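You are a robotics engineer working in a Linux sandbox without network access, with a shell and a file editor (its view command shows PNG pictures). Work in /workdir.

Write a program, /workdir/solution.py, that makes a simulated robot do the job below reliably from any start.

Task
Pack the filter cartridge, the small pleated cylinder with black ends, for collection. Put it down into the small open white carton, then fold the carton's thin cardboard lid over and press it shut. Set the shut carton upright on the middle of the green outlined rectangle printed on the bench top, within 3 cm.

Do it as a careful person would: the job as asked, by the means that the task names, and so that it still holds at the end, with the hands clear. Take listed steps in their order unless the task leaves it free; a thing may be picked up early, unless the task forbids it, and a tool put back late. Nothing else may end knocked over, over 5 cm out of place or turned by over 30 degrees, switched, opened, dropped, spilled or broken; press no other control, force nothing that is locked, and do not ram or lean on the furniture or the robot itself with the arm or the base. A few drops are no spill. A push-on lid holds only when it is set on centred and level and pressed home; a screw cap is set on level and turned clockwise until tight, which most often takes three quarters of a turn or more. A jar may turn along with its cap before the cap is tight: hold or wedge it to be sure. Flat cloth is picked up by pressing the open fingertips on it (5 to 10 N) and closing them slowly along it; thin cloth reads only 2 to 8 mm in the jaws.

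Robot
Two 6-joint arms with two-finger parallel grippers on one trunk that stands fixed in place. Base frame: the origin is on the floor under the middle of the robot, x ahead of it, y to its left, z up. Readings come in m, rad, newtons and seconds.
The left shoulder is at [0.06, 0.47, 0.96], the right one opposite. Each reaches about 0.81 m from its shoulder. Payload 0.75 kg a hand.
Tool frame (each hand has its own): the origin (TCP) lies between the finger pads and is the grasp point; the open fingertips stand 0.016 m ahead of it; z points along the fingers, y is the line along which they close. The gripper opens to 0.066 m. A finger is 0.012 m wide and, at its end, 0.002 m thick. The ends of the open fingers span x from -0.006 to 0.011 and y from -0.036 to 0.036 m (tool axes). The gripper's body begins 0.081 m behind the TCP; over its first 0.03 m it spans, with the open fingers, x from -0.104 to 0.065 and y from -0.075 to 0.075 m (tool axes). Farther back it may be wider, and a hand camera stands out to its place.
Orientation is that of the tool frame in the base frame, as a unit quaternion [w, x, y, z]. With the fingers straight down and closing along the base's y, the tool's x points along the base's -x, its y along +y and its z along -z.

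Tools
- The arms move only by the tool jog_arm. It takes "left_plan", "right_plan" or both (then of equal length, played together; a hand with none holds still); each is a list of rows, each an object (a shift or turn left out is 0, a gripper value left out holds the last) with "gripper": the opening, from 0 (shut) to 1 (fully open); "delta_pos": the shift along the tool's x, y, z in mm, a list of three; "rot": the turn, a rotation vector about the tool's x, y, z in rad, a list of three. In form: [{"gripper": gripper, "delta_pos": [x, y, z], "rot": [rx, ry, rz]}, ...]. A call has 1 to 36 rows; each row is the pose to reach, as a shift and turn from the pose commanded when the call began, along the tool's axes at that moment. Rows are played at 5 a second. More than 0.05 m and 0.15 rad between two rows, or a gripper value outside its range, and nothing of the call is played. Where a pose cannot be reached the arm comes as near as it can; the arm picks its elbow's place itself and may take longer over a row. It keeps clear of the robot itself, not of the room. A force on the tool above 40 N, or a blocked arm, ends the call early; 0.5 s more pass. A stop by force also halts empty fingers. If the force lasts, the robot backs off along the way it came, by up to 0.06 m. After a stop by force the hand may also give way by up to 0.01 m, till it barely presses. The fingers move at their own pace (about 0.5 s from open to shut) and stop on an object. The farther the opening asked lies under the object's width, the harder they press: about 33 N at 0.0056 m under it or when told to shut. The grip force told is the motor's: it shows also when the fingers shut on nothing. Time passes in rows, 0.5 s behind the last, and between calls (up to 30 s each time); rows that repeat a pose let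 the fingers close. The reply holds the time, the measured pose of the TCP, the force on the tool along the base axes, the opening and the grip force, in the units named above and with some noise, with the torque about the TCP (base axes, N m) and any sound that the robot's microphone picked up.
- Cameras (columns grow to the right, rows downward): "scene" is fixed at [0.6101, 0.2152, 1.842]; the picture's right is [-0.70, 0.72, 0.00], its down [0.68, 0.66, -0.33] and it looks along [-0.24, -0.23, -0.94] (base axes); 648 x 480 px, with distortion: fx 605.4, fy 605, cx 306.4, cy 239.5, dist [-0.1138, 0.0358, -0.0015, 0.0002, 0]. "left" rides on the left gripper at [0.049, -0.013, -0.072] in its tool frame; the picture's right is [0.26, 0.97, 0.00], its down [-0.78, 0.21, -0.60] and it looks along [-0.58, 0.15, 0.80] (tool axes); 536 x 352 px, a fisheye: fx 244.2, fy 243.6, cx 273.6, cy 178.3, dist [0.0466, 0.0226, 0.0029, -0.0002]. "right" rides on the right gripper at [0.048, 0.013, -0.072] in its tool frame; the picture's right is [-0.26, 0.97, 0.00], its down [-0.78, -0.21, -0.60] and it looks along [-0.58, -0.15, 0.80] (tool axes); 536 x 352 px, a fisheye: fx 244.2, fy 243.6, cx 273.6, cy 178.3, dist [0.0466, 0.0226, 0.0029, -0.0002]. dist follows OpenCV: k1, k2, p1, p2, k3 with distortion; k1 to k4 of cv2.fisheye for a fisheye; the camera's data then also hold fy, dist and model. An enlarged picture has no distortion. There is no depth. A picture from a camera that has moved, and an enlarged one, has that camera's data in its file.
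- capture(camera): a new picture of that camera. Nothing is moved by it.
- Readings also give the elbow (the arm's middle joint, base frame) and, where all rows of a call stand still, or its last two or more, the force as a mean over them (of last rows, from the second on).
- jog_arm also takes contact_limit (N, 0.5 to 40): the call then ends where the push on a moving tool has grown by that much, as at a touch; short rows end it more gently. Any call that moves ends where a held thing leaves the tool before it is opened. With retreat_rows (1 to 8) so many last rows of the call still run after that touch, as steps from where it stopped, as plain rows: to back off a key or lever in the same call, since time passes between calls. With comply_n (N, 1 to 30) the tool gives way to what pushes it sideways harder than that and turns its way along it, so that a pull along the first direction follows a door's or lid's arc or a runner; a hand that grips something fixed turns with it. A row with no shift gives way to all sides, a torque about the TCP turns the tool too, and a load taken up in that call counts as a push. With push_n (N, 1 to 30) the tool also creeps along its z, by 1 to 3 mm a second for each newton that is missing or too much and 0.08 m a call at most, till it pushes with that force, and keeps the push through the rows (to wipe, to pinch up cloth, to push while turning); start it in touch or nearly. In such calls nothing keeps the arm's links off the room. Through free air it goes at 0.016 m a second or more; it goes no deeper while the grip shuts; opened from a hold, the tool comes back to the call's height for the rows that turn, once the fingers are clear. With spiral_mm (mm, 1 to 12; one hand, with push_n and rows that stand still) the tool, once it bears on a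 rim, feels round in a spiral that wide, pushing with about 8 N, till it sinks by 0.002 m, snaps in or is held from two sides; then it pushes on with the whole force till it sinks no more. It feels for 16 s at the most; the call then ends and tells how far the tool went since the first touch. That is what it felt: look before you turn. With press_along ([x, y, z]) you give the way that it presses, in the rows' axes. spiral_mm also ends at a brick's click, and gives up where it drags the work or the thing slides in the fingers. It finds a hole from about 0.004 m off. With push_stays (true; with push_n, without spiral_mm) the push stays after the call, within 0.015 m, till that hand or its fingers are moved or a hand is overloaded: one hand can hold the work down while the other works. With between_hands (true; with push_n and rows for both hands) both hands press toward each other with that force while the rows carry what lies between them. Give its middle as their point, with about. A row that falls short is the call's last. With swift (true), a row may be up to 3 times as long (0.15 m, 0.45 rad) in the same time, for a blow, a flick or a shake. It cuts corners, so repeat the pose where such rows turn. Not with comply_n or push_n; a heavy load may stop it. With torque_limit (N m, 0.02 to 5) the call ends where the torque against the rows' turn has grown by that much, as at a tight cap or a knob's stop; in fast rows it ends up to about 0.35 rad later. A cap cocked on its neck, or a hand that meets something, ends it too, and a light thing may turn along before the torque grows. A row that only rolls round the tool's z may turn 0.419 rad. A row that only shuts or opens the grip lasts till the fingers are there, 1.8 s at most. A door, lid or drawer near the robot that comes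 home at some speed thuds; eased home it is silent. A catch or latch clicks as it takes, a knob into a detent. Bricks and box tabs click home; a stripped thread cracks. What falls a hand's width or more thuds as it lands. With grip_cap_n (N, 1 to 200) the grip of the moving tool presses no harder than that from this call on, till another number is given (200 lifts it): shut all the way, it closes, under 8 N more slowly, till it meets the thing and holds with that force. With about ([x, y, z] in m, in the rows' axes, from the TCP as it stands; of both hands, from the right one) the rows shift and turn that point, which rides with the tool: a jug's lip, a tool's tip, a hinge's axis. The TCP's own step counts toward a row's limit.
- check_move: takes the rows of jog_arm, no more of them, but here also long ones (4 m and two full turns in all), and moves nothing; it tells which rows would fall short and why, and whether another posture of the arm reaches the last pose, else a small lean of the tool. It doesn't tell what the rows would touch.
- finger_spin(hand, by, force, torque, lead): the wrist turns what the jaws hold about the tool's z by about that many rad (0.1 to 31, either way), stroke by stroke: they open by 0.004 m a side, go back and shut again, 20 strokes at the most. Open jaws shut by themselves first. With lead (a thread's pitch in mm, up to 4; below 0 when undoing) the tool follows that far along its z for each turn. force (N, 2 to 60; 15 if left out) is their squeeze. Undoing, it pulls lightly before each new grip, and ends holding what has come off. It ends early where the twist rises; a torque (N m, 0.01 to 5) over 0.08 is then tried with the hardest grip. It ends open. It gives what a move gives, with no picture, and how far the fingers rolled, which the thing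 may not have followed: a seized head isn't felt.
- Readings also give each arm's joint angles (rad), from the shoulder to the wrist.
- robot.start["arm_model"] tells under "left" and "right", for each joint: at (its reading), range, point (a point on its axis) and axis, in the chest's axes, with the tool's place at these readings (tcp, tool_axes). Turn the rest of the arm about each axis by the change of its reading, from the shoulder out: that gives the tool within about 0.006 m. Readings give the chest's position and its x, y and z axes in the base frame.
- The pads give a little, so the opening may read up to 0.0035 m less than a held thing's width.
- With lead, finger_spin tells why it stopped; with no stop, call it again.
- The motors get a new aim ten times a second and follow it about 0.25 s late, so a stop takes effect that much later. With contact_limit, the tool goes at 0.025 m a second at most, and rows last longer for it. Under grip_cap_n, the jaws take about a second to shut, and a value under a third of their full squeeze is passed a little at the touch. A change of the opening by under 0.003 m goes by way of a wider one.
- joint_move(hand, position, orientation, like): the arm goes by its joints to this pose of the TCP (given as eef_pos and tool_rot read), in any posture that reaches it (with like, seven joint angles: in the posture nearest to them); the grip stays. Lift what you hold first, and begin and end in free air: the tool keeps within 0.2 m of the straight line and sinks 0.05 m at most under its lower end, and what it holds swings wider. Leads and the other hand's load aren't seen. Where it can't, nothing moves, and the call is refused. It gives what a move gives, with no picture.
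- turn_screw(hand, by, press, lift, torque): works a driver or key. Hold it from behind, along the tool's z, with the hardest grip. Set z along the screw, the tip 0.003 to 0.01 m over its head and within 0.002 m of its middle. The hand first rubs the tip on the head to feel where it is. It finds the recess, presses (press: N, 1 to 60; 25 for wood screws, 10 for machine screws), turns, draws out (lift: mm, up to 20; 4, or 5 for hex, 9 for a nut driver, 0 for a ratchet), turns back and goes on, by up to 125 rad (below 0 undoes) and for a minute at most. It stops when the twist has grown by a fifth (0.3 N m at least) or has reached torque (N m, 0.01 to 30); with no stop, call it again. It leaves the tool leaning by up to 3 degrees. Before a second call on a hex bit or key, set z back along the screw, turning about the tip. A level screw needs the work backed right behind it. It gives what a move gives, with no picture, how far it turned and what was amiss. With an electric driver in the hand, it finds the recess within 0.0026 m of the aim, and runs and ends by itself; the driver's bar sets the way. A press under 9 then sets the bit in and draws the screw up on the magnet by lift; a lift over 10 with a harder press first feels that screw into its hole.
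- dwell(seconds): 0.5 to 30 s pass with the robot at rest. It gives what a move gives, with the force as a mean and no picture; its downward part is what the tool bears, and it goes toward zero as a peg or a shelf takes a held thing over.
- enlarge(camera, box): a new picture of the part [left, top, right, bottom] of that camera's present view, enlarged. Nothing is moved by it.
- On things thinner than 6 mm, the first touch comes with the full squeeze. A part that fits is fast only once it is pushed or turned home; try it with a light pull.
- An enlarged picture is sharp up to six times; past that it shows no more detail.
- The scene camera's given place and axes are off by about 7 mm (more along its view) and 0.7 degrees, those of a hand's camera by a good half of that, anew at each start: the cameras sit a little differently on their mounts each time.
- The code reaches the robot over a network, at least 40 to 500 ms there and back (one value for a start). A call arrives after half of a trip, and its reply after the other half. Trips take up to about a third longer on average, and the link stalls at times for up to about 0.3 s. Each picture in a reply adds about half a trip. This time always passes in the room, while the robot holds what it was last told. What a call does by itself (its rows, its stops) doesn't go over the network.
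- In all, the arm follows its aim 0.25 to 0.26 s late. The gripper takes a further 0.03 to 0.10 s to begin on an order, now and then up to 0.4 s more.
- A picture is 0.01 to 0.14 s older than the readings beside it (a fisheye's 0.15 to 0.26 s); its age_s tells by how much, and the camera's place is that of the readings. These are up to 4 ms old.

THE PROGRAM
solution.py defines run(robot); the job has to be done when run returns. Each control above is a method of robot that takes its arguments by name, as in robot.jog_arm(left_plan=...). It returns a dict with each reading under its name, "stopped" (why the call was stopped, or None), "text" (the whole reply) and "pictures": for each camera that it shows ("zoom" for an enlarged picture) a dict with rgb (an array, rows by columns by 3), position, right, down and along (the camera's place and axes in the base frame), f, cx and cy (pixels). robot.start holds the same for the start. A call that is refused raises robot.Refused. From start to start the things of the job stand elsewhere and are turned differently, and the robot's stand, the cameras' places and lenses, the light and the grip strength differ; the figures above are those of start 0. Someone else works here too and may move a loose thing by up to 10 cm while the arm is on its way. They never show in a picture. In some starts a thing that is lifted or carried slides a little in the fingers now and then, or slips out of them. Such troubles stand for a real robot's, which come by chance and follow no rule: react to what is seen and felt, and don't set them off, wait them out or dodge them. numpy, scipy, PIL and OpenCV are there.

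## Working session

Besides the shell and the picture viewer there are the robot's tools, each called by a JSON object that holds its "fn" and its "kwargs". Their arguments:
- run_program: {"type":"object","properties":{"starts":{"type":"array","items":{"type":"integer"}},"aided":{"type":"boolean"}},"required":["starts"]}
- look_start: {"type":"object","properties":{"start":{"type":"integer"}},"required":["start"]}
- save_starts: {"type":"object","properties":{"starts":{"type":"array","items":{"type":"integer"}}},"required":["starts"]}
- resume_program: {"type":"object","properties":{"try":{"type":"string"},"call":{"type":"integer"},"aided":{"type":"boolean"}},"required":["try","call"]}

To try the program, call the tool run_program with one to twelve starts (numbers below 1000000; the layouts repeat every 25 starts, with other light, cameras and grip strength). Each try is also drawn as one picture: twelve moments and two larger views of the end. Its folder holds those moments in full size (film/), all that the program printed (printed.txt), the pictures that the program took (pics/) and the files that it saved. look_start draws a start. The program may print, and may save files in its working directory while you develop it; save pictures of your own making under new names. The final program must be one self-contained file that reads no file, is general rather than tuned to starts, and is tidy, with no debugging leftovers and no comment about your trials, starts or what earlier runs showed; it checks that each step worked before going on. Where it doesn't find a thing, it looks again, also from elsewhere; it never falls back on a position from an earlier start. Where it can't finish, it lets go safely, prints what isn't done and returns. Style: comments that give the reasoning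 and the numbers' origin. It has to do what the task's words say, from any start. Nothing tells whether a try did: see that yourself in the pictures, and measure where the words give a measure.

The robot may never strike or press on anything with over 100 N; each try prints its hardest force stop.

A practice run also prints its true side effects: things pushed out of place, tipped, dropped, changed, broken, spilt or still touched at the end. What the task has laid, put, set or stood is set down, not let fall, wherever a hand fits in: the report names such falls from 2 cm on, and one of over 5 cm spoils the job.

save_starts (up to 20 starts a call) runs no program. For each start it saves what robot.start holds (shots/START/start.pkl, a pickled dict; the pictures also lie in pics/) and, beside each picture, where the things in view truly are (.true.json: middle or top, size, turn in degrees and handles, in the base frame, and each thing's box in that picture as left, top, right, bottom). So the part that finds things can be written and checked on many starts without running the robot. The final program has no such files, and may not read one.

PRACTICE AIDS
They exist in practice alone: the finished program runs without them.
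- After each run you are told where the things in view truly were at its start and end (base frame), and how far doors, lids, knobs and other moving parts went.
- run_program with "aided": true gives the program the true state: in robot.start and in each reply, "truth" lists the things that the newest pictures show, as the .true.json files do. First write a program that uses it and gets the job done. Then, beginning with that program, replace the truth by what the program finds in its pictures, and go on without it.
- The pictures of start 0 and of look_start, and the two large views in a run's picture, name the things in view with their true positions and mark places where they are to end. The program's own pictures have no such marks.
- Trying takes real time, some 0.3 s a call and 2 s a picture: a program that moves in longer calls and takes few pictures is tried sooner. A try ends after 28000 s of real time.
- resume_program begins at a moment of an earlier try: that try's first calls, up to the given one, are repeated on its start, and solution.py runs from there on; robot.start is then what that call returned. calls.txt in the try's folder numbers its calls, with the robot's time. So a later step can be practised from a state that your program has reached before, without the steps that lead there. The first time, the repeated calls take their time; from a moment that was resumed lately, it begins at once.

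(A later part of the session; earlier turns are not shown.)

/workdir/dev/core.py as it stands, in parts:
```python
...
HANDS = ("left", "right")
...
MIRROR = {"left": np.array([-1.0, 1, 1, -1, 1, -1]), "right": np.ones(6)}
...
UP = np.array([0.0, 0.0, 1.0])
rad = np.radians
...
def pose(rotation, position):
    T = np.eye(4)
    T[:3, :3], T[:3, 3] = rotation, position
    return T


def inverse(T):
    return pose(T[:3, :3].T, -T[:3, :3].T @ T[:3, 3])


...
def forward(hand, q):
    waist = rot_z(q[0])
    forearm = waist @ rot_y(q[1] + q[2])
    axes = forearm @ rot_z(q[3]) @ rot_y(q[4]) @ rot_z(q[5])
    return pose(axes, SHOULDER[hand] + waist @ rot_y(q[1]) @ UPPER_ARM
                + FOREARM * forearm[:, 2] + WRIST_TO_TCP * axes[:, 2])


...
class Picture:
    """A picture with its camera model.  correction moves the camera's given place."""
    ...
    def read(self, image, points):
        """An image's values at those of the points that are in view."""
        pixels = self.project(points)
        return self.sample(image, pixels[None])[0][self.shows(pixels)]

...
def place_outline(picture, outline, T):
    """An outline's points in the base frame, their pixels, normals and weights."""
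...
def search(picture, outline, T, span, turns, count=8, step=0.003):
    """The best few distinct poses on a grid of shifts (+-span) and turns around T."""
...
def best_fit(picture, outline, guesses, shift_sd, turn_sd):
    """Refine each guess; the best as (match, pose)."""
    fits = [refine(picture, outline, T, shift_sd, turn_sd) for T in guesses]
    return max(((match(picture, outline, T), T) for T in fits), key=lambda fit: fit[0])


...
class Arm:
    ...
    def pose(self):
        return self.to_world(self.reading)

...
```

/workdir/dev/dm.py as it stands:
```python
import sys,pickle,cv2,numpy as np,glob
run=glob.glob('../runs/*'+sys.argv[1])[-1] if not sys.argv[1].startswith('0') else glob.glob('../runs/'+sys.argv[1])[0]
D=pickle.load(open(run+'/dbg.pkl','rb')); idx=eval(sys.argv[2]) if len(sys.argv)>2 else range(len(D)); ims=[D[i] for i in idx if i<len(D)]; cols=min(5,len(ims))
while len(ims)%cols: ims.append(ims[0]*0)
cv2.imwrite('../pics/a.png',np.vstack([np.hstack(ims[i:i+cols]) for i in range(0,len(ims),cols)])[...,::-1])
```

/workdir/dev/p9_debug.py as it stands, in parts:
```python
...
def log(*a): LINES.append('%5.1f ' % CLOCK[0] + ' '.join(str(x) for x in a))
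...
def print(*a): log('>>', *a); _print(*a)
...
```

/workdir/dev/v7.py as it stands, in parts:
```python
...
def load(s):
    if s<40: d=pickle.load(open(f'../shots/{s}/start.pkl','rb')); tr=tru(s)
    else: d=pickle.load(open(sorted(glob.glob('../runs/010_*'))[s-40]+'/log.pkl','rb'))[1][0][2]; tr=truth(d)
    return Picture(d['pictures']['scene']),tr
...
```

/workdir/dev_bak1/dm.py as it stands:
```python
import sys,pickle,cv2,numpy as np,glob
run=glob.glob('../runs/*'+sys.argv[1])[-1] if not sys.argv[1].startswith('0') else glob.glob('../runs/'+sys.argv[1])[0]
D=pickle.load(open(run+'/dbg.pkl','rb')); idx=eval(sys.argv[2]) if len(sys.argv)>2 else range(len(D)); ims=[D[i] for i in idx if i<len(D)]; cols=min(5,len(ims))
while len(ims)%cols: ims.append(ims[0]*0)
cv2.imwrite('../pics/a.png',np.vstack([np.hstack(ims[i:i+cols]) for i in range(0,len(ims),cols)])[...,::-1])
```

{"fn": "run_program", "kwargs": {"starts": [0,1,2,3], "aided": true}}

```text
start 0: the program ran to its end; ended at 243 s after 174 calls; force stops 0; side effects: none; picture: runs/012_start0/film.png
truly, at the start (base frame, m): filter cartridge middle [0.499, 0.205, 0.955], turned 3.0 degrees; small white carton top [0.51, 0.08, 0.934], turned -58.0 degrees; small white carton lid middle [0.553, 0.106, 1.016], turned to 130.0 degrees (shut 0.0, open 150.0); small white carton middle [0.51, 0.08, 0.96], turned -58.0 degrees; green pick-up mark top [0.515, -0.115, 0.93], turned -90.0 degrees
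truly, at the end (base frame, m): small white carton lid middle [0.519, -0.115, 0.992], turned to -0.0 degrees (shut 0.0, open 150.0); small white carton middle [0.517, -0.114, 0.96], turned 76.0 degrees
truly, parts that move: small white carton lid turns from 0 (shut) to 150 (open) degrees: 130 at the start, -0 to 130.3 on the way, -0 at the end; top right drawer slides from 0 (shut) to 380 (open) mm: 0 at the start, 0 to 0 on the way, 0 at the end; second right drawer slides from 0 (shut) to 380 (open) mm: 0 at the start, 0 to 0 on the way, 0 at the end
Moving the cartridge with the left hand.
Moving the carton with the left hand.
Looking again: the left hand does not find the carton where it was.
Moving the carton with the left hand.
Moving the carton with the left hand.
Putting the cartridge in with the left hand.
Folding the lid over.
Setting the carton on the rectangle.
Done: the shut carton stands 2 mm from the rectangle's middle.

start 1: the program ran to its end; ended at 146 s after 106 calls; force stops 0; side effects: none; picture: runs/012_start1/film.png
truly, at the start (base frame, m): filter cartridge middle [0.394, 0.149, 0.955], turned 145.0 degrees; small white carton top [0.299, 0.048, 0.934], turned -74.0 degrees; small white carton lid middle [0.347, 0.062, 1.016], turned to 130.0 degrees (shut 0.0, open 150.0); small white carton middle [0.299, 0.048, 0.96], turned -74.0 degrees; green pick-up mark top [0.365, -0.165, 0.93], turned -90.0 degrees; ash grey dummy cheese middle [0.516, 0.265, 0.947], turned -90.0 degrees; round dummy cheese middle [0.556, 0.135, 0.954], turned -90.0 degrees; pass tray middle [0.546, 0.09, 0.955], turned -90.0 degrees; flat orange dummy cheese middle [0.646, 0.25, 0.944], turned -90.0 degrees; top right drawer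 middle [0.429, 0.005, 0.798], slid to 0.0 (shut 0.0, open 0.38); undersized dummy cheese middle [0.546, -0.11, 0.947], turned -90.0 degrees
truly, at the end (base frame, m): small white carton top [0.368, -0.165, 0.934], turned 73.0 degrees; small white carton lid middle [0.37, -0.165, 0.992], turned to -0.0 degrees (shut 0.0, open 150.0); small white carton middle [0.368, -0.165, 0.96], turned 73.0 degrees; green pick-up mark top [0.365, -0.165, 0.93], turned -90.0 degrees; round dummy cheese middle [0.531, 0.54, 0.963], turned -90.0 degrees; wire rack middle [0.581, 0.47, 0.936], turned -89.0 degrees; ash grey dummy cheese middle [0.516, 0.265, 0.947], turned -90.0 degrees; round dummy cheese middle [0.631, 0.535, 0.962], turned -60.0 degrees
truly, parts that move: small white carton lid turns from 0 (shut) to 150 (open) degrees: 130 at the start, -0 to 132.1 on the way, -0 at the end; top right drawer slides from 0 (shut) to 380 (open) mm: 0 at the start, 0 to 0 on the way, 0 at the end; second right drawer slides from 0 (shut) to 380 (open) mm: 0 at the start, 0 to 0 on the way, 0 at the end
Moving the carton with the left hand.
Putting the cartridge in with the left hand.
Folding the lid over.
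Setting the carton on the rectangle.
Done: the shut carton stands 5 mm from the rectangle's middle.

start 2: the program crashed; ended at 59 s after 35 calls; force stops 0; side effects: none; picture: runs/012_start2/film.png
truly, at the start (base frame, m): filter cartridge middle [0.384, 0.24, 0.955], turned -179.0 degrees; small white carton top [0.429, -0.004, 0.934], turned -57.0 degrees; small white carton lid middle [0.471, 0.023, 1.016], turned to 130.0 degrees (shut 0.0, open 150.0); small white carton middle [0.429, -0.004, 0.96], turned -57.0 degrees; green pick-up mark top [0.465, -0.165, 0.93], turned -90.0 degrees
truly, at the end (base frame, m): filter cartridge middle [0.384, 0.24, 0.955], turned -179.0 degrees; small white carton top [0.456, 0.077, 0.934], turned 14.0 degrees; small white carton lid middle [0.444, 0.128, 1.014], turned to 135.6 degrees (shut 0.0, open 150.0); small white carton middle [0.456, 0.077, 0.96], turned 14.0 degrees; green pick-up mark top [0.465, -0.165, 0.93], turned -90.0 degrees; round dummy cheese middle [0.685, 0.492, 0.963], turned -90.0 degrees
truly, parts that move: small white carton lid turns from 0 (shut) to 150 (open) degrees: 130 at the start, 130 to 135.6 on the way, 135.6 at the end; top right drawer slides from 0 (shut) to 380 (open) mm: 0 at the start, 0 to 0 on the way, 0 at the end; second right drawer slides from 0 (shut) to 380 (open) mm: 0 at the start, 0 to 0 on the way, 0 at the end
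Moving the carton with the left hand.
Traceback (most recent call last):
  File "solution.py", line 1680, in run
    try: _run(_Spy(robot))
         ~~~~^^^^^^^^^^^^^
  File "solution.py", line 1598, in run
    stuck = 0 if step() else stuck + 1
                 ~~~~^^
  File "solution.py", line 1460, in pack
    packing, folding = np.full(len(poses), np.inf), fold_costs(bench, poses, carton.lid)
                                                    ~~~~~~~~~~^^^^^^^^^^^^^^^^^^^^^^^^^^
  File "solution.py", line 1227, in fold_costs
    left = np.min([np.max([strain("left", poses @ T) for T in fold_path(style, lid)[[0, 1, -16, -1]]], axis=0)
                                                              ~~~~~~~~~~~~~~~~~~~~~^^^^^^^^^^^^^^^^^
IndexError: index -16 is out of bounds for axis 0 with size 10

start 3: the program ran to its end; ended at 162 s after 113 calls; force stops 0; side effects: none; picture: runs/012_start3/film.png
truly, at the start (base frame, m): filter cartridge middle [0.552, 0.32, 0.955], turned -120.0 degrees; small white carton top [0.517, 0.084, 0.934], turned 60.0 degrees; small white carton lid middle [0.473, 0.109, 1.016], turned to 130.0 degrees (shut 0.0, open 150.0); small white carton middle [0.517, 0.084, 0.96], turned 60.0 degrees; green pick-up mark top [0.415, -0.015, 0.93], turned -90.0 degrees; top right drawer middle [0.479, 0.155, 0.798], slid to 0.0 (shut 0.0, open 0.38); pass tray middle [0.685, 0.24, 0.955], turned -90.0 degrees; round dummy cheese middle [0.695, 0.285, 0.954], turned -90.0 degrees
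truly, at the end (base frame, m): small white carton top [0.418, -0.014, 0.934], turned 74.0 degrees; small white carton lid middle [0.419, -0.014, 0.992], turned to -0.0 degrees (shut 0.0, open 150.0); small white carton middle [0.418, -0.014, 0.96], turned 74.0 degrees; green pick-up mark top [0.415, -0.015, 0.93], turned -90.0 degrees; ash grey dummy cheese middle [0.655, 0.415, 0.947], turned -90.0 degrees
truly, parts that move: small white carton lid turns from 0 (shut) to 150 (open) degrees: 130 at the start, -0 to 130 on the way, -0 at the end; top right drawer slides from 0 (shut) to 380 (open) mm: 0 at the start, 0 to 0 on the way, 0 at the end; second right drawer slides from 0 (shut) to 380 (open) mm: 0 at the start, 0 to 0 on the way, 0 at the end; main switch turns from 0 (shut) to 90 (open) degrees: 90 at the start, 90 to 90 on the way, 90 at the end; cell lamp switch turns from 0 (shut) to 90 (open) degrees: 90 at the start, 90 to 90 on the way, 90 at the end
Moving the carton with the right hand.
Putting the cartridge in with the left hand.
Folding the lid over.
Setting the carton on the rectangle.
Done: the shut carton stands 3 mm from the rectangle's middle.
```

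```bash
cd /workdir/dev && cat > lg.sh <<'E'
#!/bin/bash
# short log view: lg.sh run [full]
f=../runs/$1/log.txt
if [ "$2" = full ]; then cut -c1-210 $f; else grep -v -E ' (go|settle|grip|lens) ' $f | sed -e 's/array//g' -e "s/'//g" -e 's/  */ /g' | cut -c1-200; fi
E
chmod +x lg.sh; ./lg.sh 012_start2 full;  ./lg.sh 012_start0; python dm.py 012_start2
```

```text
  4.2 fit_lid 0 130 0.69
  4.2 fit_cart 1 bench True 0.62 1.00
  4.2 SURVEY carton [430.5  -3.5] -57 130 cart [385.7 238.7] True packed False shut False mark [ 466.  -164.4] {'tridge': ([0.384, 0.24, 0.955], -179.0, 0), 'on lid': 130.0, 'carton': ([0.429, -0.004, 0.96], -5
  4.2 plan cartridge 172 24 0.3s None
  4.2 plan carton 15 14 0.0s ('left', 'w2', 'tilt 45', 'cost 0.3', 'to', array([460., 100.]), '15', 'n', 12, 'h 16')
  4.2 >> Moving the carton with the left hand.
 19.0 lens left 0.57 [-2.3  2.9 10.1]
 19.0 aim 2 left carton True 0.53 d [ 10.9  -6.7 -18.8] shift [-10.5  12.   18.6] twist [-2.2  0.2  1.4]
 22.0 grip left at [ 380.9   10.3 1102.3] err [-0.6 -4.3  3.2] F [1 0 5] op 23.9 
 24.2 go left at [ 411.6  -31.5 1013.7] err [-2.8  0.1 -3.7] F [-2  2  6] op 23.9 
 25.6 settle left at [ 415.7  -32.3 1016.5] err [ 1.3 -0.7 -0.9] F [-10  11   0] op 23.9 
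 26.9 aim 3 left carton True 0.53 d [-1.7 -3.7  2. ] shift [-8.  16.1 16.7] twist [-2.3  0.9  1.1]
 28.9 go left at [ 414.6  -31.8 1015.7] err [ 0.2 -0.2 -1.6] F [-10  16  -3] op 23.9 
 28.9 settle left at [ 414.6  -31.8 1015.7] err [ 0.2 -0.2 -1.6] F [-10  16  -3] op 23.9 
 30.2 aim 4 left carton True 0.52 d [0.7 0.3 0.9] shift [-8.  15.9 16. ] twist [-2.3  1.5  0.7]
 33.2 go left at [413.7 -31.3 981.8] err [-0.7  0.3 -3.5] F [ 2 -2  6] op 23.9 
 34.6 grip left at [413.4 -31.4 979.5] err [-1.   0.2 -5.8] F [-6  8  2] op 2.1 
 39.2 go left at [481.4  74.2 993.6] err [ 0.2 -0.8 -1.9] F [-12  20  -2] op 2.0 
 39.2 settle left at [481.4  74.2 993.6] err [ 0.2 -0.8 -1.9] F [-12  20  -2] op 2.0 
 41.0 go left at [483.9  73.5 987.2] err [ 2.7 -1.5 11.7] F [  4 -12  18] op 2.1 
 42.8 grip left at [484.2  73.1 987.5] err [ 3.  -1.9 12. ] F [ 0 -1  1] op 24.1 
 44.4 go left at [ 481.9   73.2 1002.7] err [ 0.7 -1.8 -4.8] F [-2  2 -7] op 24.1 
 50.3 grip left at [ 289.   485.3 1178.2] err [-3.  -0.6  2.2] F [-2  1 -3] op 66.0 
 50.3 fit_lid 5 0 0.54
 50.3 fit_lid 6 145 0.55
 50.3 fit_lid 7 30 0.61
 50.3 fit_cart 8 bench True 0.62 1.00
 50.3 SURVEY carton [444.8 128.8] 14 30 cart [385.7 238.7] True packed False shut False mark [ 466.  -164.4] {'tridge': ([0.384, 0.24, 0.955], -179.0, 0), 'on lid': 135.6, 'carton': ([0.456, 0.077, 0.96], 14.0,
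 4.0 fit_lid 0 130 0.76
 4.0 fit_cart 1 bench True 0.75 1.00
 4.0 SURVEY carton [509.1 77.3] -58 130 cart [497.5 203.8] True packed False shut False mark [ 514.1 -116.7] {tridge: ([0.499, 0.205, 0.955], 3.0, 0), on lid: 130.0, carton: ([0.51, 0.08, 0.96], -58.0
 4.0 plan cartridge 124 24 0.2s None
 4.0 plan cartridge 124 984 0.5s (left, w36, tilt 10, cost 0.0, to, ([480., 300.]), 15, n, 10, h 16)
 4.0 >> Moving the cartridge with the left hand.
 17.6 aim 2 left cartridge True 0.66 d [ 9.5 -2. -22.2] shift [-9.6 5.8 22. ] twist [-1.8 0.3 5. ]
 21.7 aim 3 left cartridge True 0.44 d [-8. 7.8 18.2] shift [-1.7 -2. 3.8] twist [-1.8 0.2 5. ]
 26.0 aim 4 left cartridge True 0.63 d [0.5 0.2 1. ] shift [-2.1 -2.2 2.8] twist [-1.8 0.3 5. ]
 41.8 fit_lid 5 130 0.75
 41.8 fit_cart 6 bench True 0.75 1.00
 41.8 SURVEY carton [509.1 77.4] -58 130 cart [481.8 300.8] True packed False shut False mark [ 514.1 -116.7] {tridge: ([0.483, 0.302, 0.955], 17.0, 0), on lid: 130.0, carton: ([0.51, 0.08, 0.96], -58
 41.8 plan cartridge 156 24 0.2s None
 41.8 plan carton 17 3 0.0s (left, w2, tilt 45, cost 0.3, to, ([500., 140.]), 30, n, 12, h 16)
 41.8 >> Moving the carton with the left hand.
 49.1 aim 7 left carton True 0.61 d [ 1.8 5.8 -0.5] shift [-1.5 -3.6 3.9] twist [-2.2 0.9 2.2]
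 54.7 aim 8 left carton False 0.22 d [10.5 9.9 6.4] shift [-1.5 -3.6 3.9] twist [-2.2 0.9 2.2]
 54.7 >> Looking again: the left hand does not find the carton where it was.
 61.2 fit_lid 9 10 0.19
 61.2 fit_lid 10 130 0.71
 61.2 fit_cart 11 bench True 0.75 1.00
 61.2 SURVEY carton [583.2 127.7] -60 130 cart [481.8 300.8] True packed False shut False mark [ 514.1 -116.7] {tridge: ([0.483, 0.302, 0.955], 17.0, 0), on lid: 130.0, carton: ([0.585, 0.13, 0.96], -
 61.2 plan cartridge 156 24 0.1s None
 61.2 plan carton 8 3 0.0s (left, w2, tilt 45, cost 0.3, to, ([500., 140.]), 30, n, 12, h 16)
 61.2 >> Moving the carton with the left hand.
 73.8 aim 12 left carton True 0.64 d [1.8 3.7 0.2] shift [-1.4 -3.2 4. ] twist [-2. 0.7 2.1]
 79.4 aim 13 left carton True 0.60 d [-1.6 -1.3 -0.8] shift [ 1. -1.9 5. ] twist [-2.2 1.3 2.4]
 98.5 fit_lid 14 130 0.72
 98.5 fit_cart 15 bench True 0.76 1.00
 98.5 SURVEY carton [499.9 138.8] 28 130 cart [481.8 300.8] True packed False shut False mark [ 514.1 -116.7] {tridge: ([0.483, 0.302, 0.955], 17.0, 0), on lid: 130.2, carton: ([0.501, 0.14, 0.96], 28
 98.5 plan cartridge 130 24 2.1s None
 98.5 plan carton 12 2 0.0s (left, w2, tilt 15, cost 0.2, to, ([500., 140.]), 75, n, 9, h 16)
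 98.5 >> Moving the carton with the left hand.
107.4 aim 16 left carton True 0.62 d [6.2 4.4 1.6] shift [-1.8 -4.1 4.5] twist [-1.4 1.1 2.1]
113.3 aim 17 left carton True 0.63 d [-0.1 -0.6 1.1] shift [-2.2 -3.4 3.2] twist [-1.6 0.7 2.5]
131.4 fit_lid 18 130 0.64
131.4 fit_cart 19 bench True 0.75 1.00
131.4 SURVEY carton [501. 137.7] 74 130 cart [481.8 300.8] True packed False shut False mark [ 514.1 -116.7] {tridge: ([0.483, 0.302, 0.955], 17.0, 0), on lid: 130.2, carton: ([0.502, 0.14, 0.96], 74.
131.4 plan cartridge 137 24 0.4s (left, w36, tilt -15, cost 0.1, to, ([501. , 137.7]), -16, n, 18, h 16)
131.4 >> Putting the cartridge in with the left hand.
139.6 aim 20 left cartridge True 0.73 d [-0. 0.9 0.9] shift [-3.2 -2.4 2.2] twist [-1.6 -0.5 5. ]
142.8 aim 21 left cartridge True 0.64 d [-0.2 -1.8 0.6] shift [-3.1 -0.6 1.7] twist [-1.6 -0.7 5. ]
156.5 in_hand 22 0.61 [ 0.2 1.2 -0.5] [-0.1 0.1 -0. ]
156.5 aim 23 left carton True 0.66 d [ 3.6 -0.2 -0.7] shift [ 0.5 -1.6 2.6] twist [-0.8 2.9 2. ]
163.2 in_hand 24 0.57 [ 0.5 0.5 -0.8] [-0.1 -0.1 -0. ]
163.2 aim 25 left carton True 0.56 d [-3.5 1.8 1.8] shift [-4.2 -0.9 0.6] twist [-2.1 -1.3 2.1]
177.9 fit_lid 26 130 0.64
177.9 fit_cart 27 inside True 0.65 0.00
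177.9 SURVEY carton [501.3 137.9] 74 130 cart [503.5 138.1] True packed True shut False mark [ 514.1 -116.7] {tridge: ([0.505, 0.139, 0.959], 4.0, 0), on lid: 130.2, carton: ([0.503, 0.14, 0.96], 74.0
177.9 >> Folding the lid over.
184.0 aim 28 right carton True 0.70 d [-0.5 5.3 7.1] shift [-2.4 -0.8 -3.2] twist [-2.5 -1.7 0.1]
191.7 aim 29 right carton True 0.71 d [ 9.1 -4.5 3.3] shift [-9.9 3.8 -5. ] twist [-3.5 -1.1 1.1]
197.9 aim 30 right carton True 0.69 d [ 0.8 -0.4 -0.1] shift [-10.3 3.8 -5.4] twist [-3.2 -1.2 1.6]
206.8 aim 31 left carton True 0.55 d [ 1.1 6.3 -3.3] shift [-3.1 -1. 3.5] twist [-3. 1.1 0.7]
217.3 ! jog_arm None [heard: click]
221.2 fit_lid 32 0 0.66
227.7 plan carton 1 24 0.0s (right, w60, tilt 58, cost 0.9, to, ([ 514.1, -116.7]), 75, n, 17, h 16)
227.7 >> Setting the carton on the rectangle.
242.7 fit_lid 33 0 0.76
242.7 SURVEY carton [ 515.9 -116.5] 76 0 cart [ 515.9 -116.5] True packed True shut True mark [ 514.1 -116.7] {tridge: ([0.519, -0.115, 0.959], 6.0, 0), on lid: -0.0, carton: ([0.517, -0.114, 0.96], 7
242.7 >> Done: the shut carton stands 2 mm from the rectangles middle.
```

View /workdir/pics/a.png

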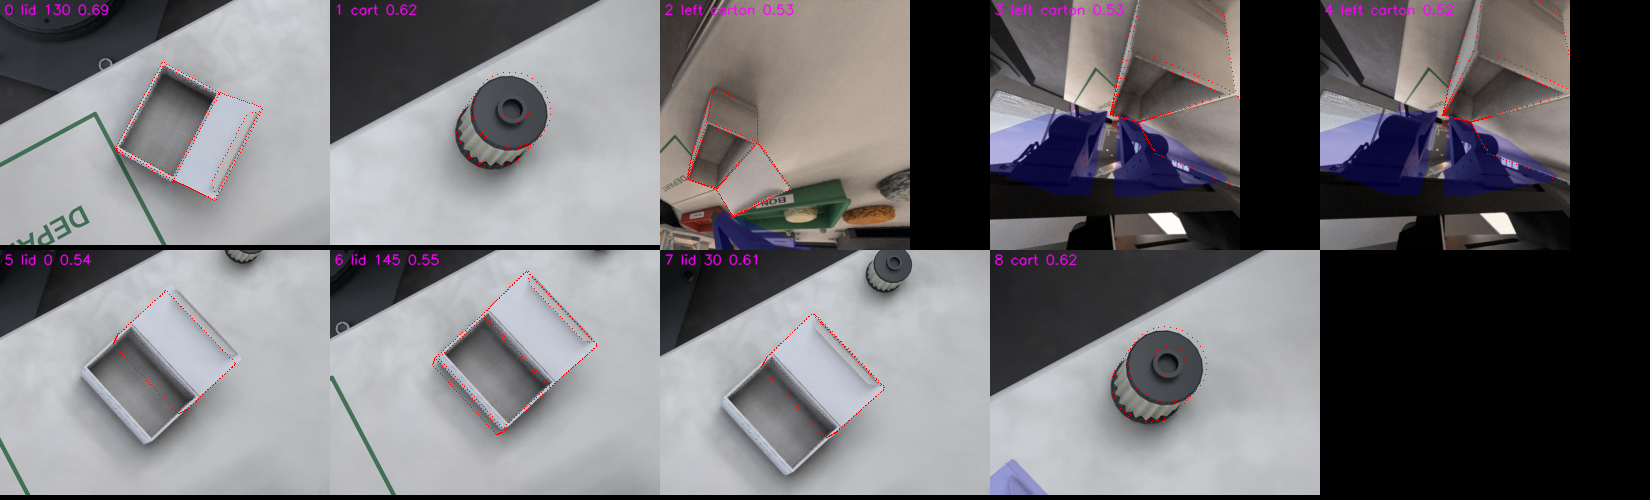

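```bash
cd /workdir/dev && df -h /workdir | tail -1; ls ../runs/012_start2/pics | head -30; du -sh ../runs/012_start2; python dm.py 012_start0 "[2,3,4,7,13,20,21,23,25,28,29,30,31,32,27]"; python - <<'E'
import json,glob
S=set()
for f in glob.glob('../shots/*/pics/000_scene.true.json'):
    for t in json.load(open(f))['things']:
        if 'filter' in t['name'] or t['name']=='small white carton': S.add((t['name'],tuple(t.get('size',[]))))
print(S)
E
```

```text
/dev/vda        252G  2.0G   80G   3% /
000_left.json
000_left.png
000_right.json
000_right.png
000_scene.json
000_scene.png
003_scene.json
003_scene.png
004_zoom.json
004_zoom.png
006_zoom.json
006_zoom.png
011_left.json
011_left.png
012_left.json
012_left.png
013_zoom.json
013_zoom.png
019_left.json
019_left.png
021_zoom.json
021_zoom.png
024_left.json
024_left.png
025_zoom.json
025_zoom.png
039_scene.json
039_scene.png
040_zoom.json
040_zoom.png
12M	../runs/012_start2
{('small white carton', (0.08, 0.05)), ('small white carton', (0.09, 0.06, 0.061)), ('filter cartridge', (0.036, 0.036, 0.051))}
```

View /workdir/pics/a.png

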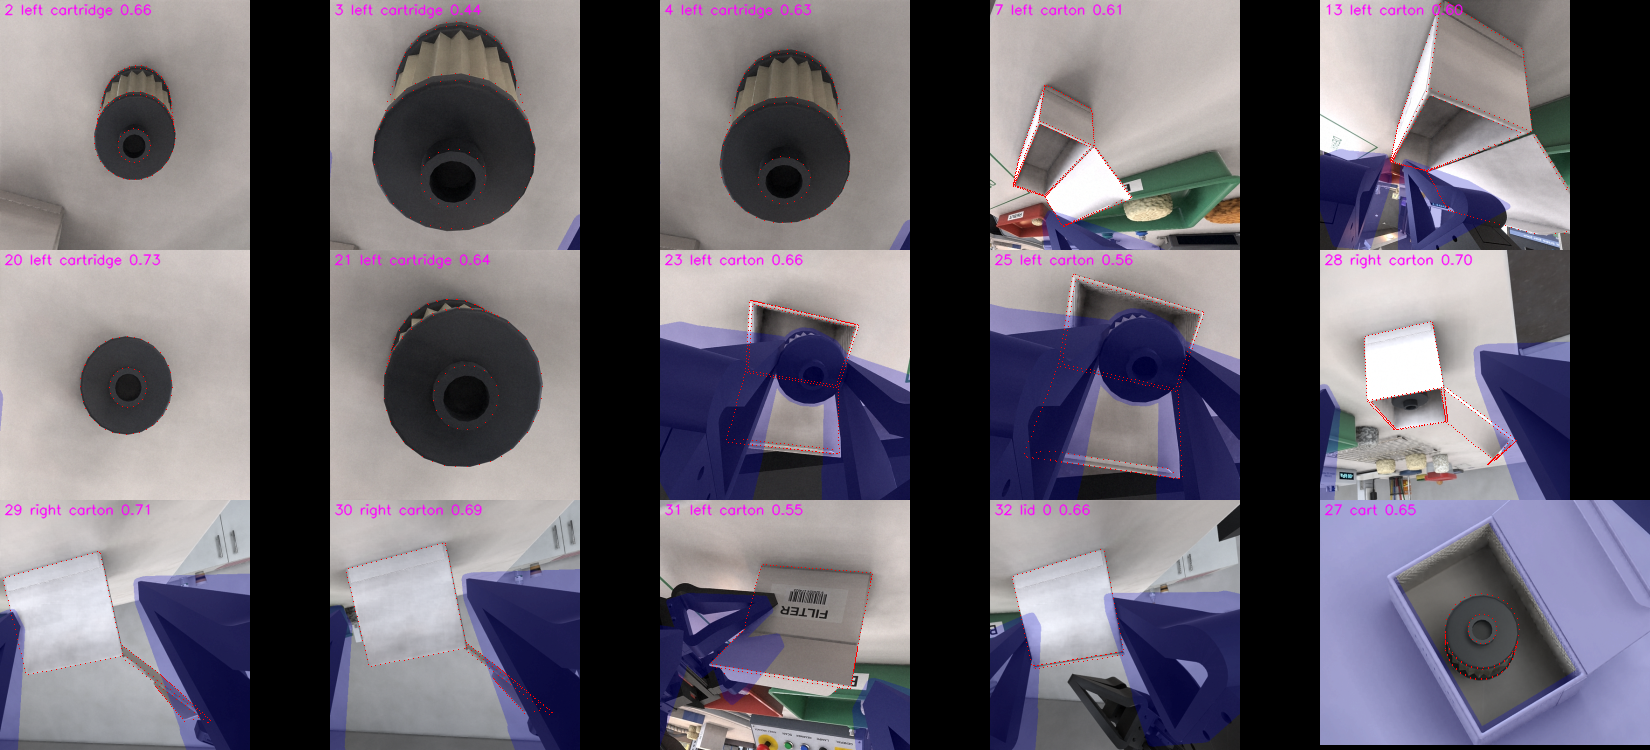

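```bash
cd /workdir/dev && grep -h lens ../runs/012_start{0,1,2,3}/log.txt | cut -c1-80; cat v8.py | head -40; grep -n "capture" ../runs/012_start0/calls.txt | head -12
```

```text
 17.6 lens left 0.68 [-10.6  -0.6  15.9]
 21.7 lens left 0.80 [-3.9 -1.8 -4.4]
184.0 lens right 0.78 [ 3.5  1.  -0.9]
 16.8 lens left 0.84 [ 1.8  2.8 -2.3]
 90.9 lens right 0.73 [ 0.1 -0.1 -0.3]
 97.2 lens right 0.76 [-0.1 -0.2 -0.7]
 19.0 lens left 0.57 [-2.3  2.9 10.1]
 17.0 lens right 0.76 [ 0.5 -2.4 -2.4]
 57.1 lens left 0.87 [ 3.5  2.2 -3.2]
exec(open('v1.py').read()); exec(open('p3_scene.py').read())
LIDS=[rad(a) for a in range(0,151,10)]
ims=[]
for run in sorted(glob.glob('../runs/00[789]_*')+glob.glob('../runs/010_*')):
    L,P=pickle.load(open(run+'/log.pkl','rb'))[:2]
    for tag,cam,r in P:
        if cam!='scene' or 'zoom' not in r['pictures']: continue
        tr=truth(r); p=Picture(r['pictures']['zoom']); out=run[8:]+' '+tag; items=[]
        if 'small white carton' in tr and tag!='cart':
            b=tr['small white carton']; C=carton_at(b['centre'],rad(b['yaw']))
            C=max(search(p,carton_outline(None),C,(.024,.024,0),turns_about_z([0]),count=4),key=lambda T:match(p,carton_outline(None),T))
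            m,C,lid=fit_carton(p,C,LIDS); items.append((carton_outline(lid),C))
            pts=mouth_points(C); lv=p.read(cv2.GaussianBlur(p.level,(0,0),0.002/p.pixel_size(C[:3,3])),pts); tn=p.read(p.tint,pts)
            out+=' m %.2f lid %d(%s) dyaw %.0f lv %s tint %.2f'%(m,np.degrees(lid)+.5,tr.get('small white carton lid',{}).get('now'),np.degrees(wrap(bearing(C[:3,0])-rad(b['yaw']))),np.percentile(lv,[4,50]).round(2).tolist(),np.percentile(tn,90))
        if 'filter cartridge' in tr and tag=='cart':
            T=standing_at(tr['filter cartridge']['centre']); m,T=best_fit(p,cartridge_outline,search(p,cartridge_outline,T,(.024,.024,0),turns_about_z([0]),count=4,step=0.002),*ON_BENCH)
            out+=' cart %.2f %.2f'%(m,looks_like_cartridge(p,T)); items.append((cartridge_outline,T))
        print(out); ims.append(draw(p,items,run[8:11]+run[-2:]+tag,280,208))
save(ims,6)
3:3 4.1 s capture
9:9 17.8 s capture
10:10 18.1 s capture
14:14 21.8 s capture
15:15 22.1 s capture
20:20 26.1 s capture
30:30 41.9 s capture
36:36 49.3 s capture
41:41 54.9 s capture
46:46 61.3 s capture
53:53 74.0 s capture
58:58 79.5 s capture
```

```bash
cd /workdir/dev && export OMP_NUM_THREADS=1 OPENBLAS_NUM_THREADS=1; cat ../runs/012_start0/pics/009_left.json; sed -n 1,14p ../runs/012_start0/calls.txt; python - <<'E'
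import cv2,numpy as np
ims=[cv2.imread(f) for f in ('../runs/012_start0/pics/009_left.png','../runs/012_start2/pics/011_left.png','../runs/012_start0/pics/014_left.png','../runs/012_start0/pics/000_left.png')]
ims=[cv2.resize(i,None,fx=1.5,fy=1.5) for i in ims]
cv2.imwrite('../pics/a.png',np.vstack([np.hstack(ims[:2]),np.hstack(ims[2:])]))
E
```

```text
1 1.9 s joint_move
2 4.0 s joint_move
3 4.1 s capture
4 9.6 s enlarge
5 10.8 s enlarge
6 14.7 s joint_move
7 16.5 s jog_arm
8 17.6 s dwell
9 17.8 s capture
10 18.1 s capture
11 18.3 s enlarge
12 20.6 s jog_arm
13 21.7 s dwell
14 21.8 s capturecat: ../runs/012_start0/pics/009_left.json: No such file or directory
[ WARN:0@0.006] global loadsave.cpp:275 findDecoder imread_('../runs/012_start0/pics/009_left.png'): can't open/read file: check file path/integrity
[ WARN:0@0.012] global loadsave.cpp:275 findDecoder imread_('../runs/012_start0/pics/014_left.png'): can't open/read file: check file path/integrity
Traceback (most recent call last):
  File "<stdin>", line 3, in <module>
cv2.error: OpenCV(4.12.0) /io/opencv/modules/imgproc/src/resize.cpp:4208: error: (-215:Assertion failed) !ssize.empty() in function 'resize'
```

View /workdir/pics/a.png

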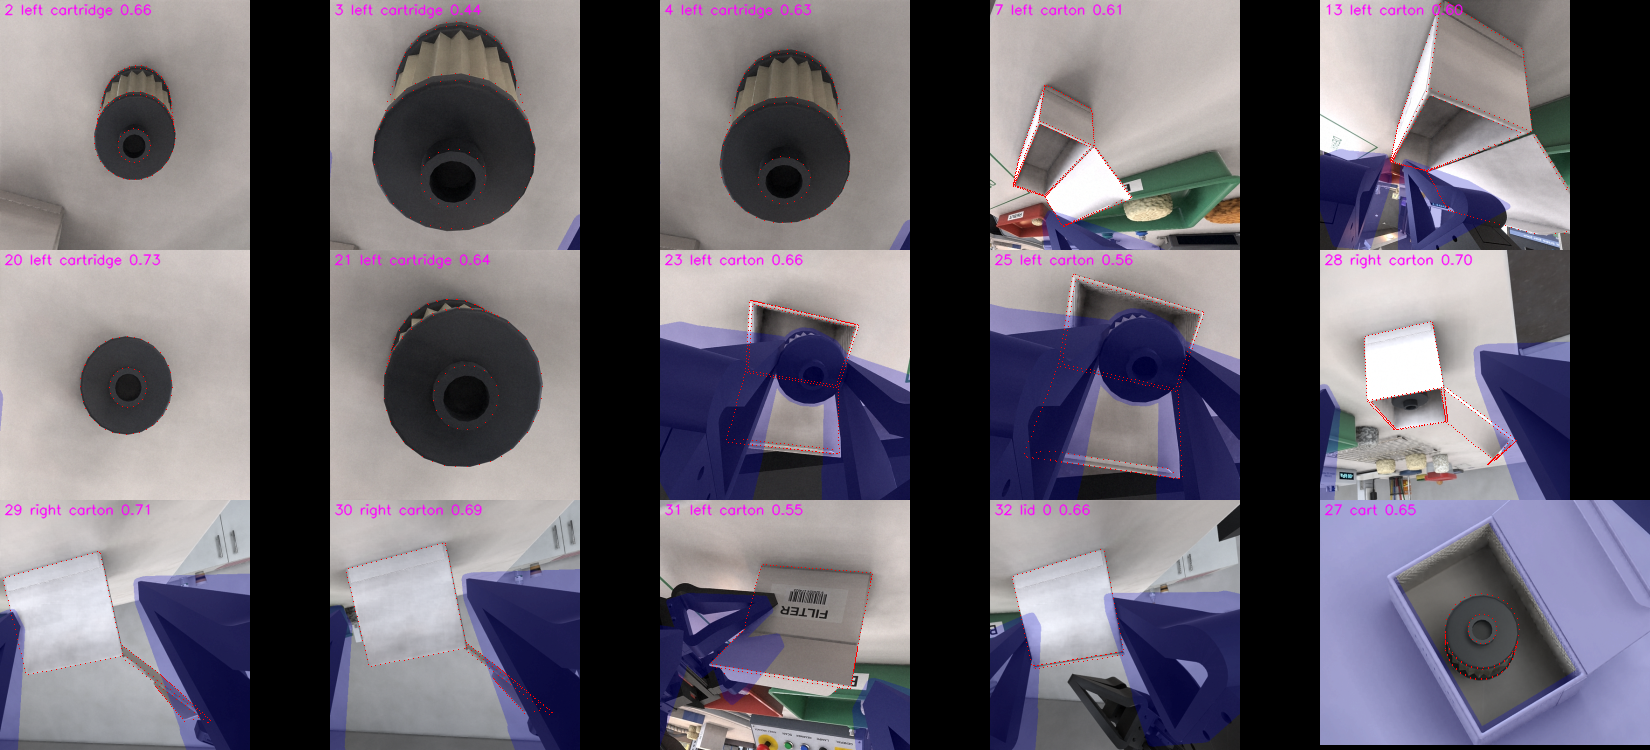

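```bash
cd /workdir/dev && export OMP_NUM_THREADS=1 OPENBLAS_NUM_THREADS=1; ls ../runs/012_start0/pics | grep left.png | tr '\n' ' '; cat ../runs/012_start0/pics/011_left.json;  python - <<'E'
import cv2,numpy as np,glob
L=sorted(glob.glob('../runs/012_start0/pics/*left.png'))
ims=[cv2.imread(f) for f in (L[1],'../runs/012_start2/pics/011_left.png',L[3],L[0])]
ims=[cv2.resize(i,None,fx=1.5,fy=1.5) for i in ims]
cv2.imwrite('../pics/a.png',np.vstack([np.hstack(ims[:2]),np.hstack(ims[2:])]))
E
```

```text
000_left.png 011_left.png 012_left.png 017_left.png 018_left.png 024_left.png 043_left.png 049_left.png 064_left.png 070_left.png 091_left.png 097_left.png 118_left.png 122_left.png 131_left.png 139_left.png 181_left.png {"position": [0.452, 0.2563, 1.1474], "right": [0.7165, 0.6964, -0.0415], "down": [0.4955, -0.4661, 0.733], "along": [0.4911, -0.5457, -0.6789], "f": 244.2, "cx": 273.6, "cy": 178.3, "fy": 243.6, "dist": [0.0466, 0.0226, 0.0029, -0.0002], "model": "fisheye", "age_s": 0.172}
```

View /workdir/pics/a.png

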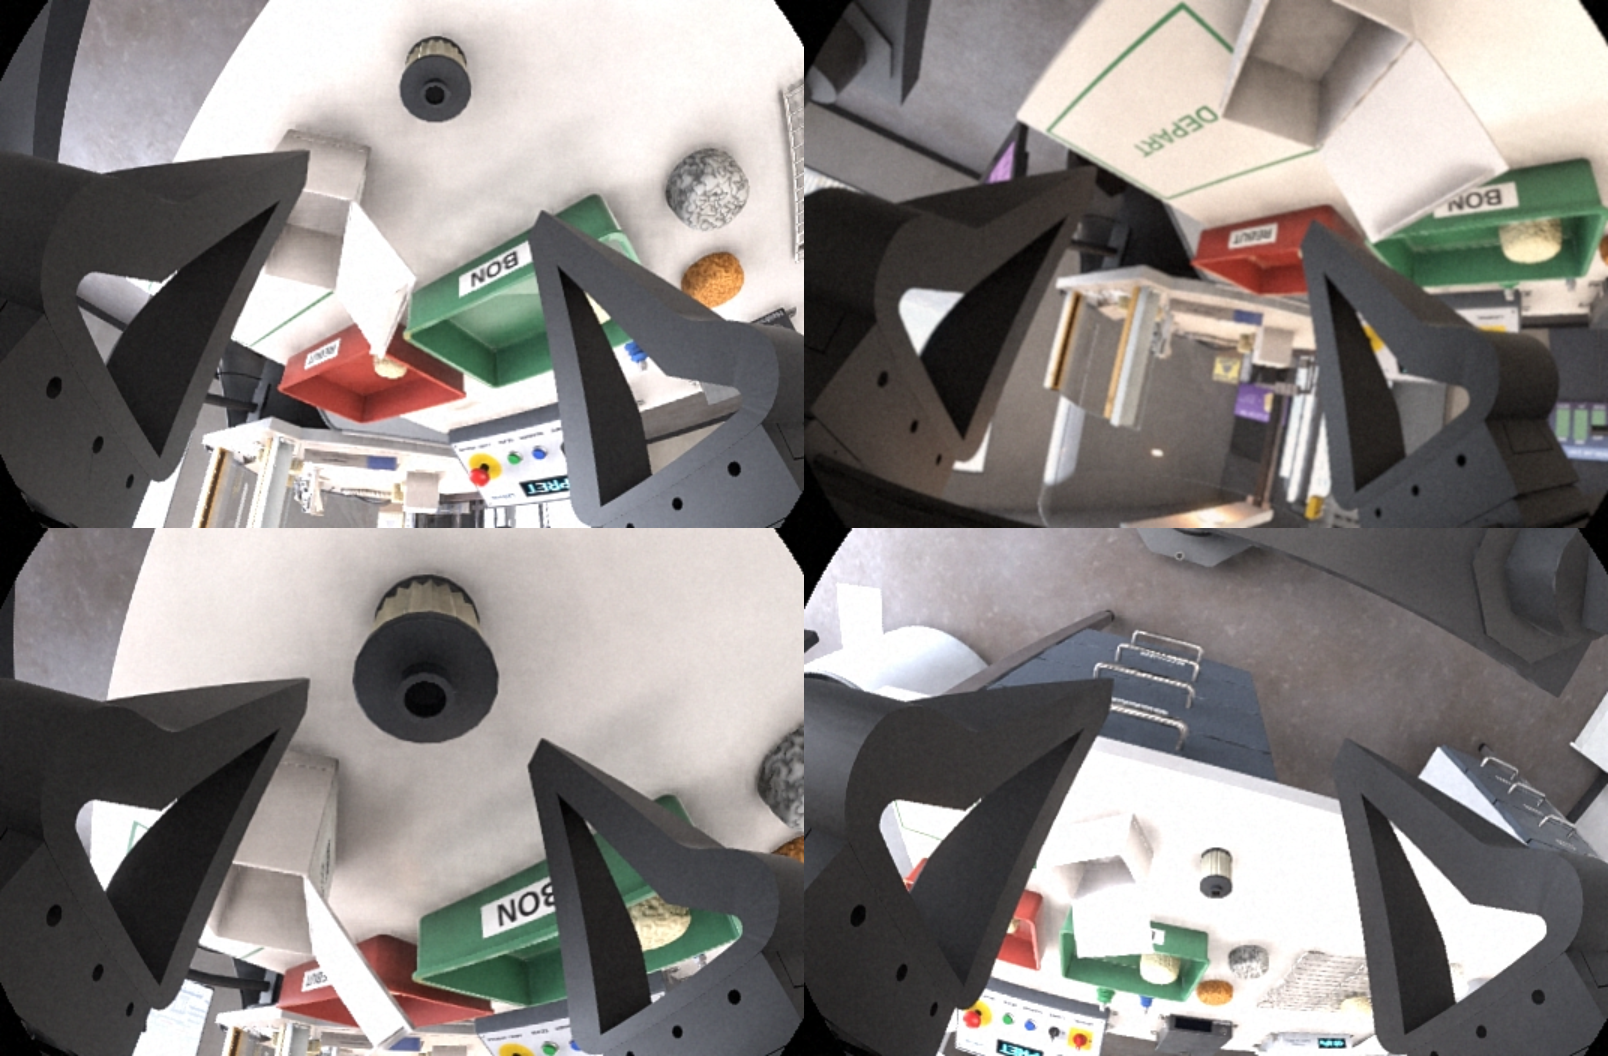

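```bash
cd /workdir/dev && export OMP_NUM_THREADS=1 OPENBLAS_NUM_THREADS=1; cat > f1.py <<'E'
import json,glob,pickle,sys
exec(open('core.py').read())
np.set_printoptions(linewidth=200,suppress=True,precision=4)
CAM={'left':([0.049,-0.013,-0.072],[0.26,0.97,0.0],[-0.78,0.21,-0.60],[-0.58,0.15,0.80]),'right':([0.048,0.013,-0.072],[-0.26,0.97,0],[-0.78,-0.21,-0.60],[-0.58,-0.15,0.80])}
def start_pic(s,hand):
    d=pickle.load(open(f'../shots/{s}/start.pkl','rb')); a=np.array(d[f'{hand}_joint angles'])[[0,1,3,4,5,6]]*MIRROR[hand]
    R=pose(forward(hand,a)[:3,:3],d[f'{hand}_eef_pos']); return Picture(d['pictures'][hand],inverse(R)),d['pictures'][hand],R
def rel(hand):
    p,d,R=start_pic(0,hand); return pose(p.axes,p.eye)
REL={h:rel(h) for h in HANDS}
def run_pic(f):
    d=json.load(open(f[:-3]+'json')); d['rgb']=cv2.imread(f)[...,::-1]; hand='left' if 'left' in f else 'right'; p=Picture(d); p.axes,p.eye=REL[hand][:3,:3],REL[hand][:3,3]; return p
def ray(p,uv):
    f=(np.array(uv,float)-p.centre)/p.focal; r=np.linalg.norm(f); a=np.linspace(0,1.5,3000); a=np.interp(r,a*np.polyval([*p.dist[::-1],1],a**2),a)
    return p.axes@np.r_[np.sin(a)*f/r,np.cos(a)]
def fit(p,outline=fingers_outline):
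    g=search(p,outline,np.eye(4),(0.013,)*3,[0*UP],count=6,step=0.0012); return best_fit(p,outline,g,0.003,rad(0.3))
def draw(p,outline,T,k=2):
    im=np.clip(255*(p.rgb/255)**0.55,0,255).astype(np.uint8); im=cv2.resize(im,None,fx=k,fy=k,interpolation=cv2.INTER_CUBIC)
    for u,v in (place_outline(p,outline,T)[1]+.5)*k-.5: cv2.circle(im,(int(round(u)),int(round(v))),1,(255,0,0),-1)
    return im
if __name__=='__main__':
    p=run_pic('../runs/012_start0/pics/017_left.png'); s,T=fit(p); print(s,T[:3,3],REL)
    im=draw(p,fingers_outline,T,3); cv2.imwrite('../pics/a.png',im[...,::-1])
E
python f1.py
```

```text
0.7935449257422217 [0.0048 0.001  0.0041] {'left': array([[ 0.2566, -0.7754, -0.577 ,  0.0493],
       [ 0.9665,  0.2051,  0.1543, -0.0141],
       [-0.0013, -0.5973,  0.8021, -0.0704],
       [ 0.    ,  0.    ,  0.    ,  1.    ]]), 'right': array([[-0.2564, -0.7751, -0.5774,  0.048 ],
       [ 0.9666, -0.2064, -0.1522,  0.0133],
       [-0.0012, -0.5972,  0.8021, -0.0718],
       [ 0.    ,  0.    ,  0.    ,  1.    ]])}
```

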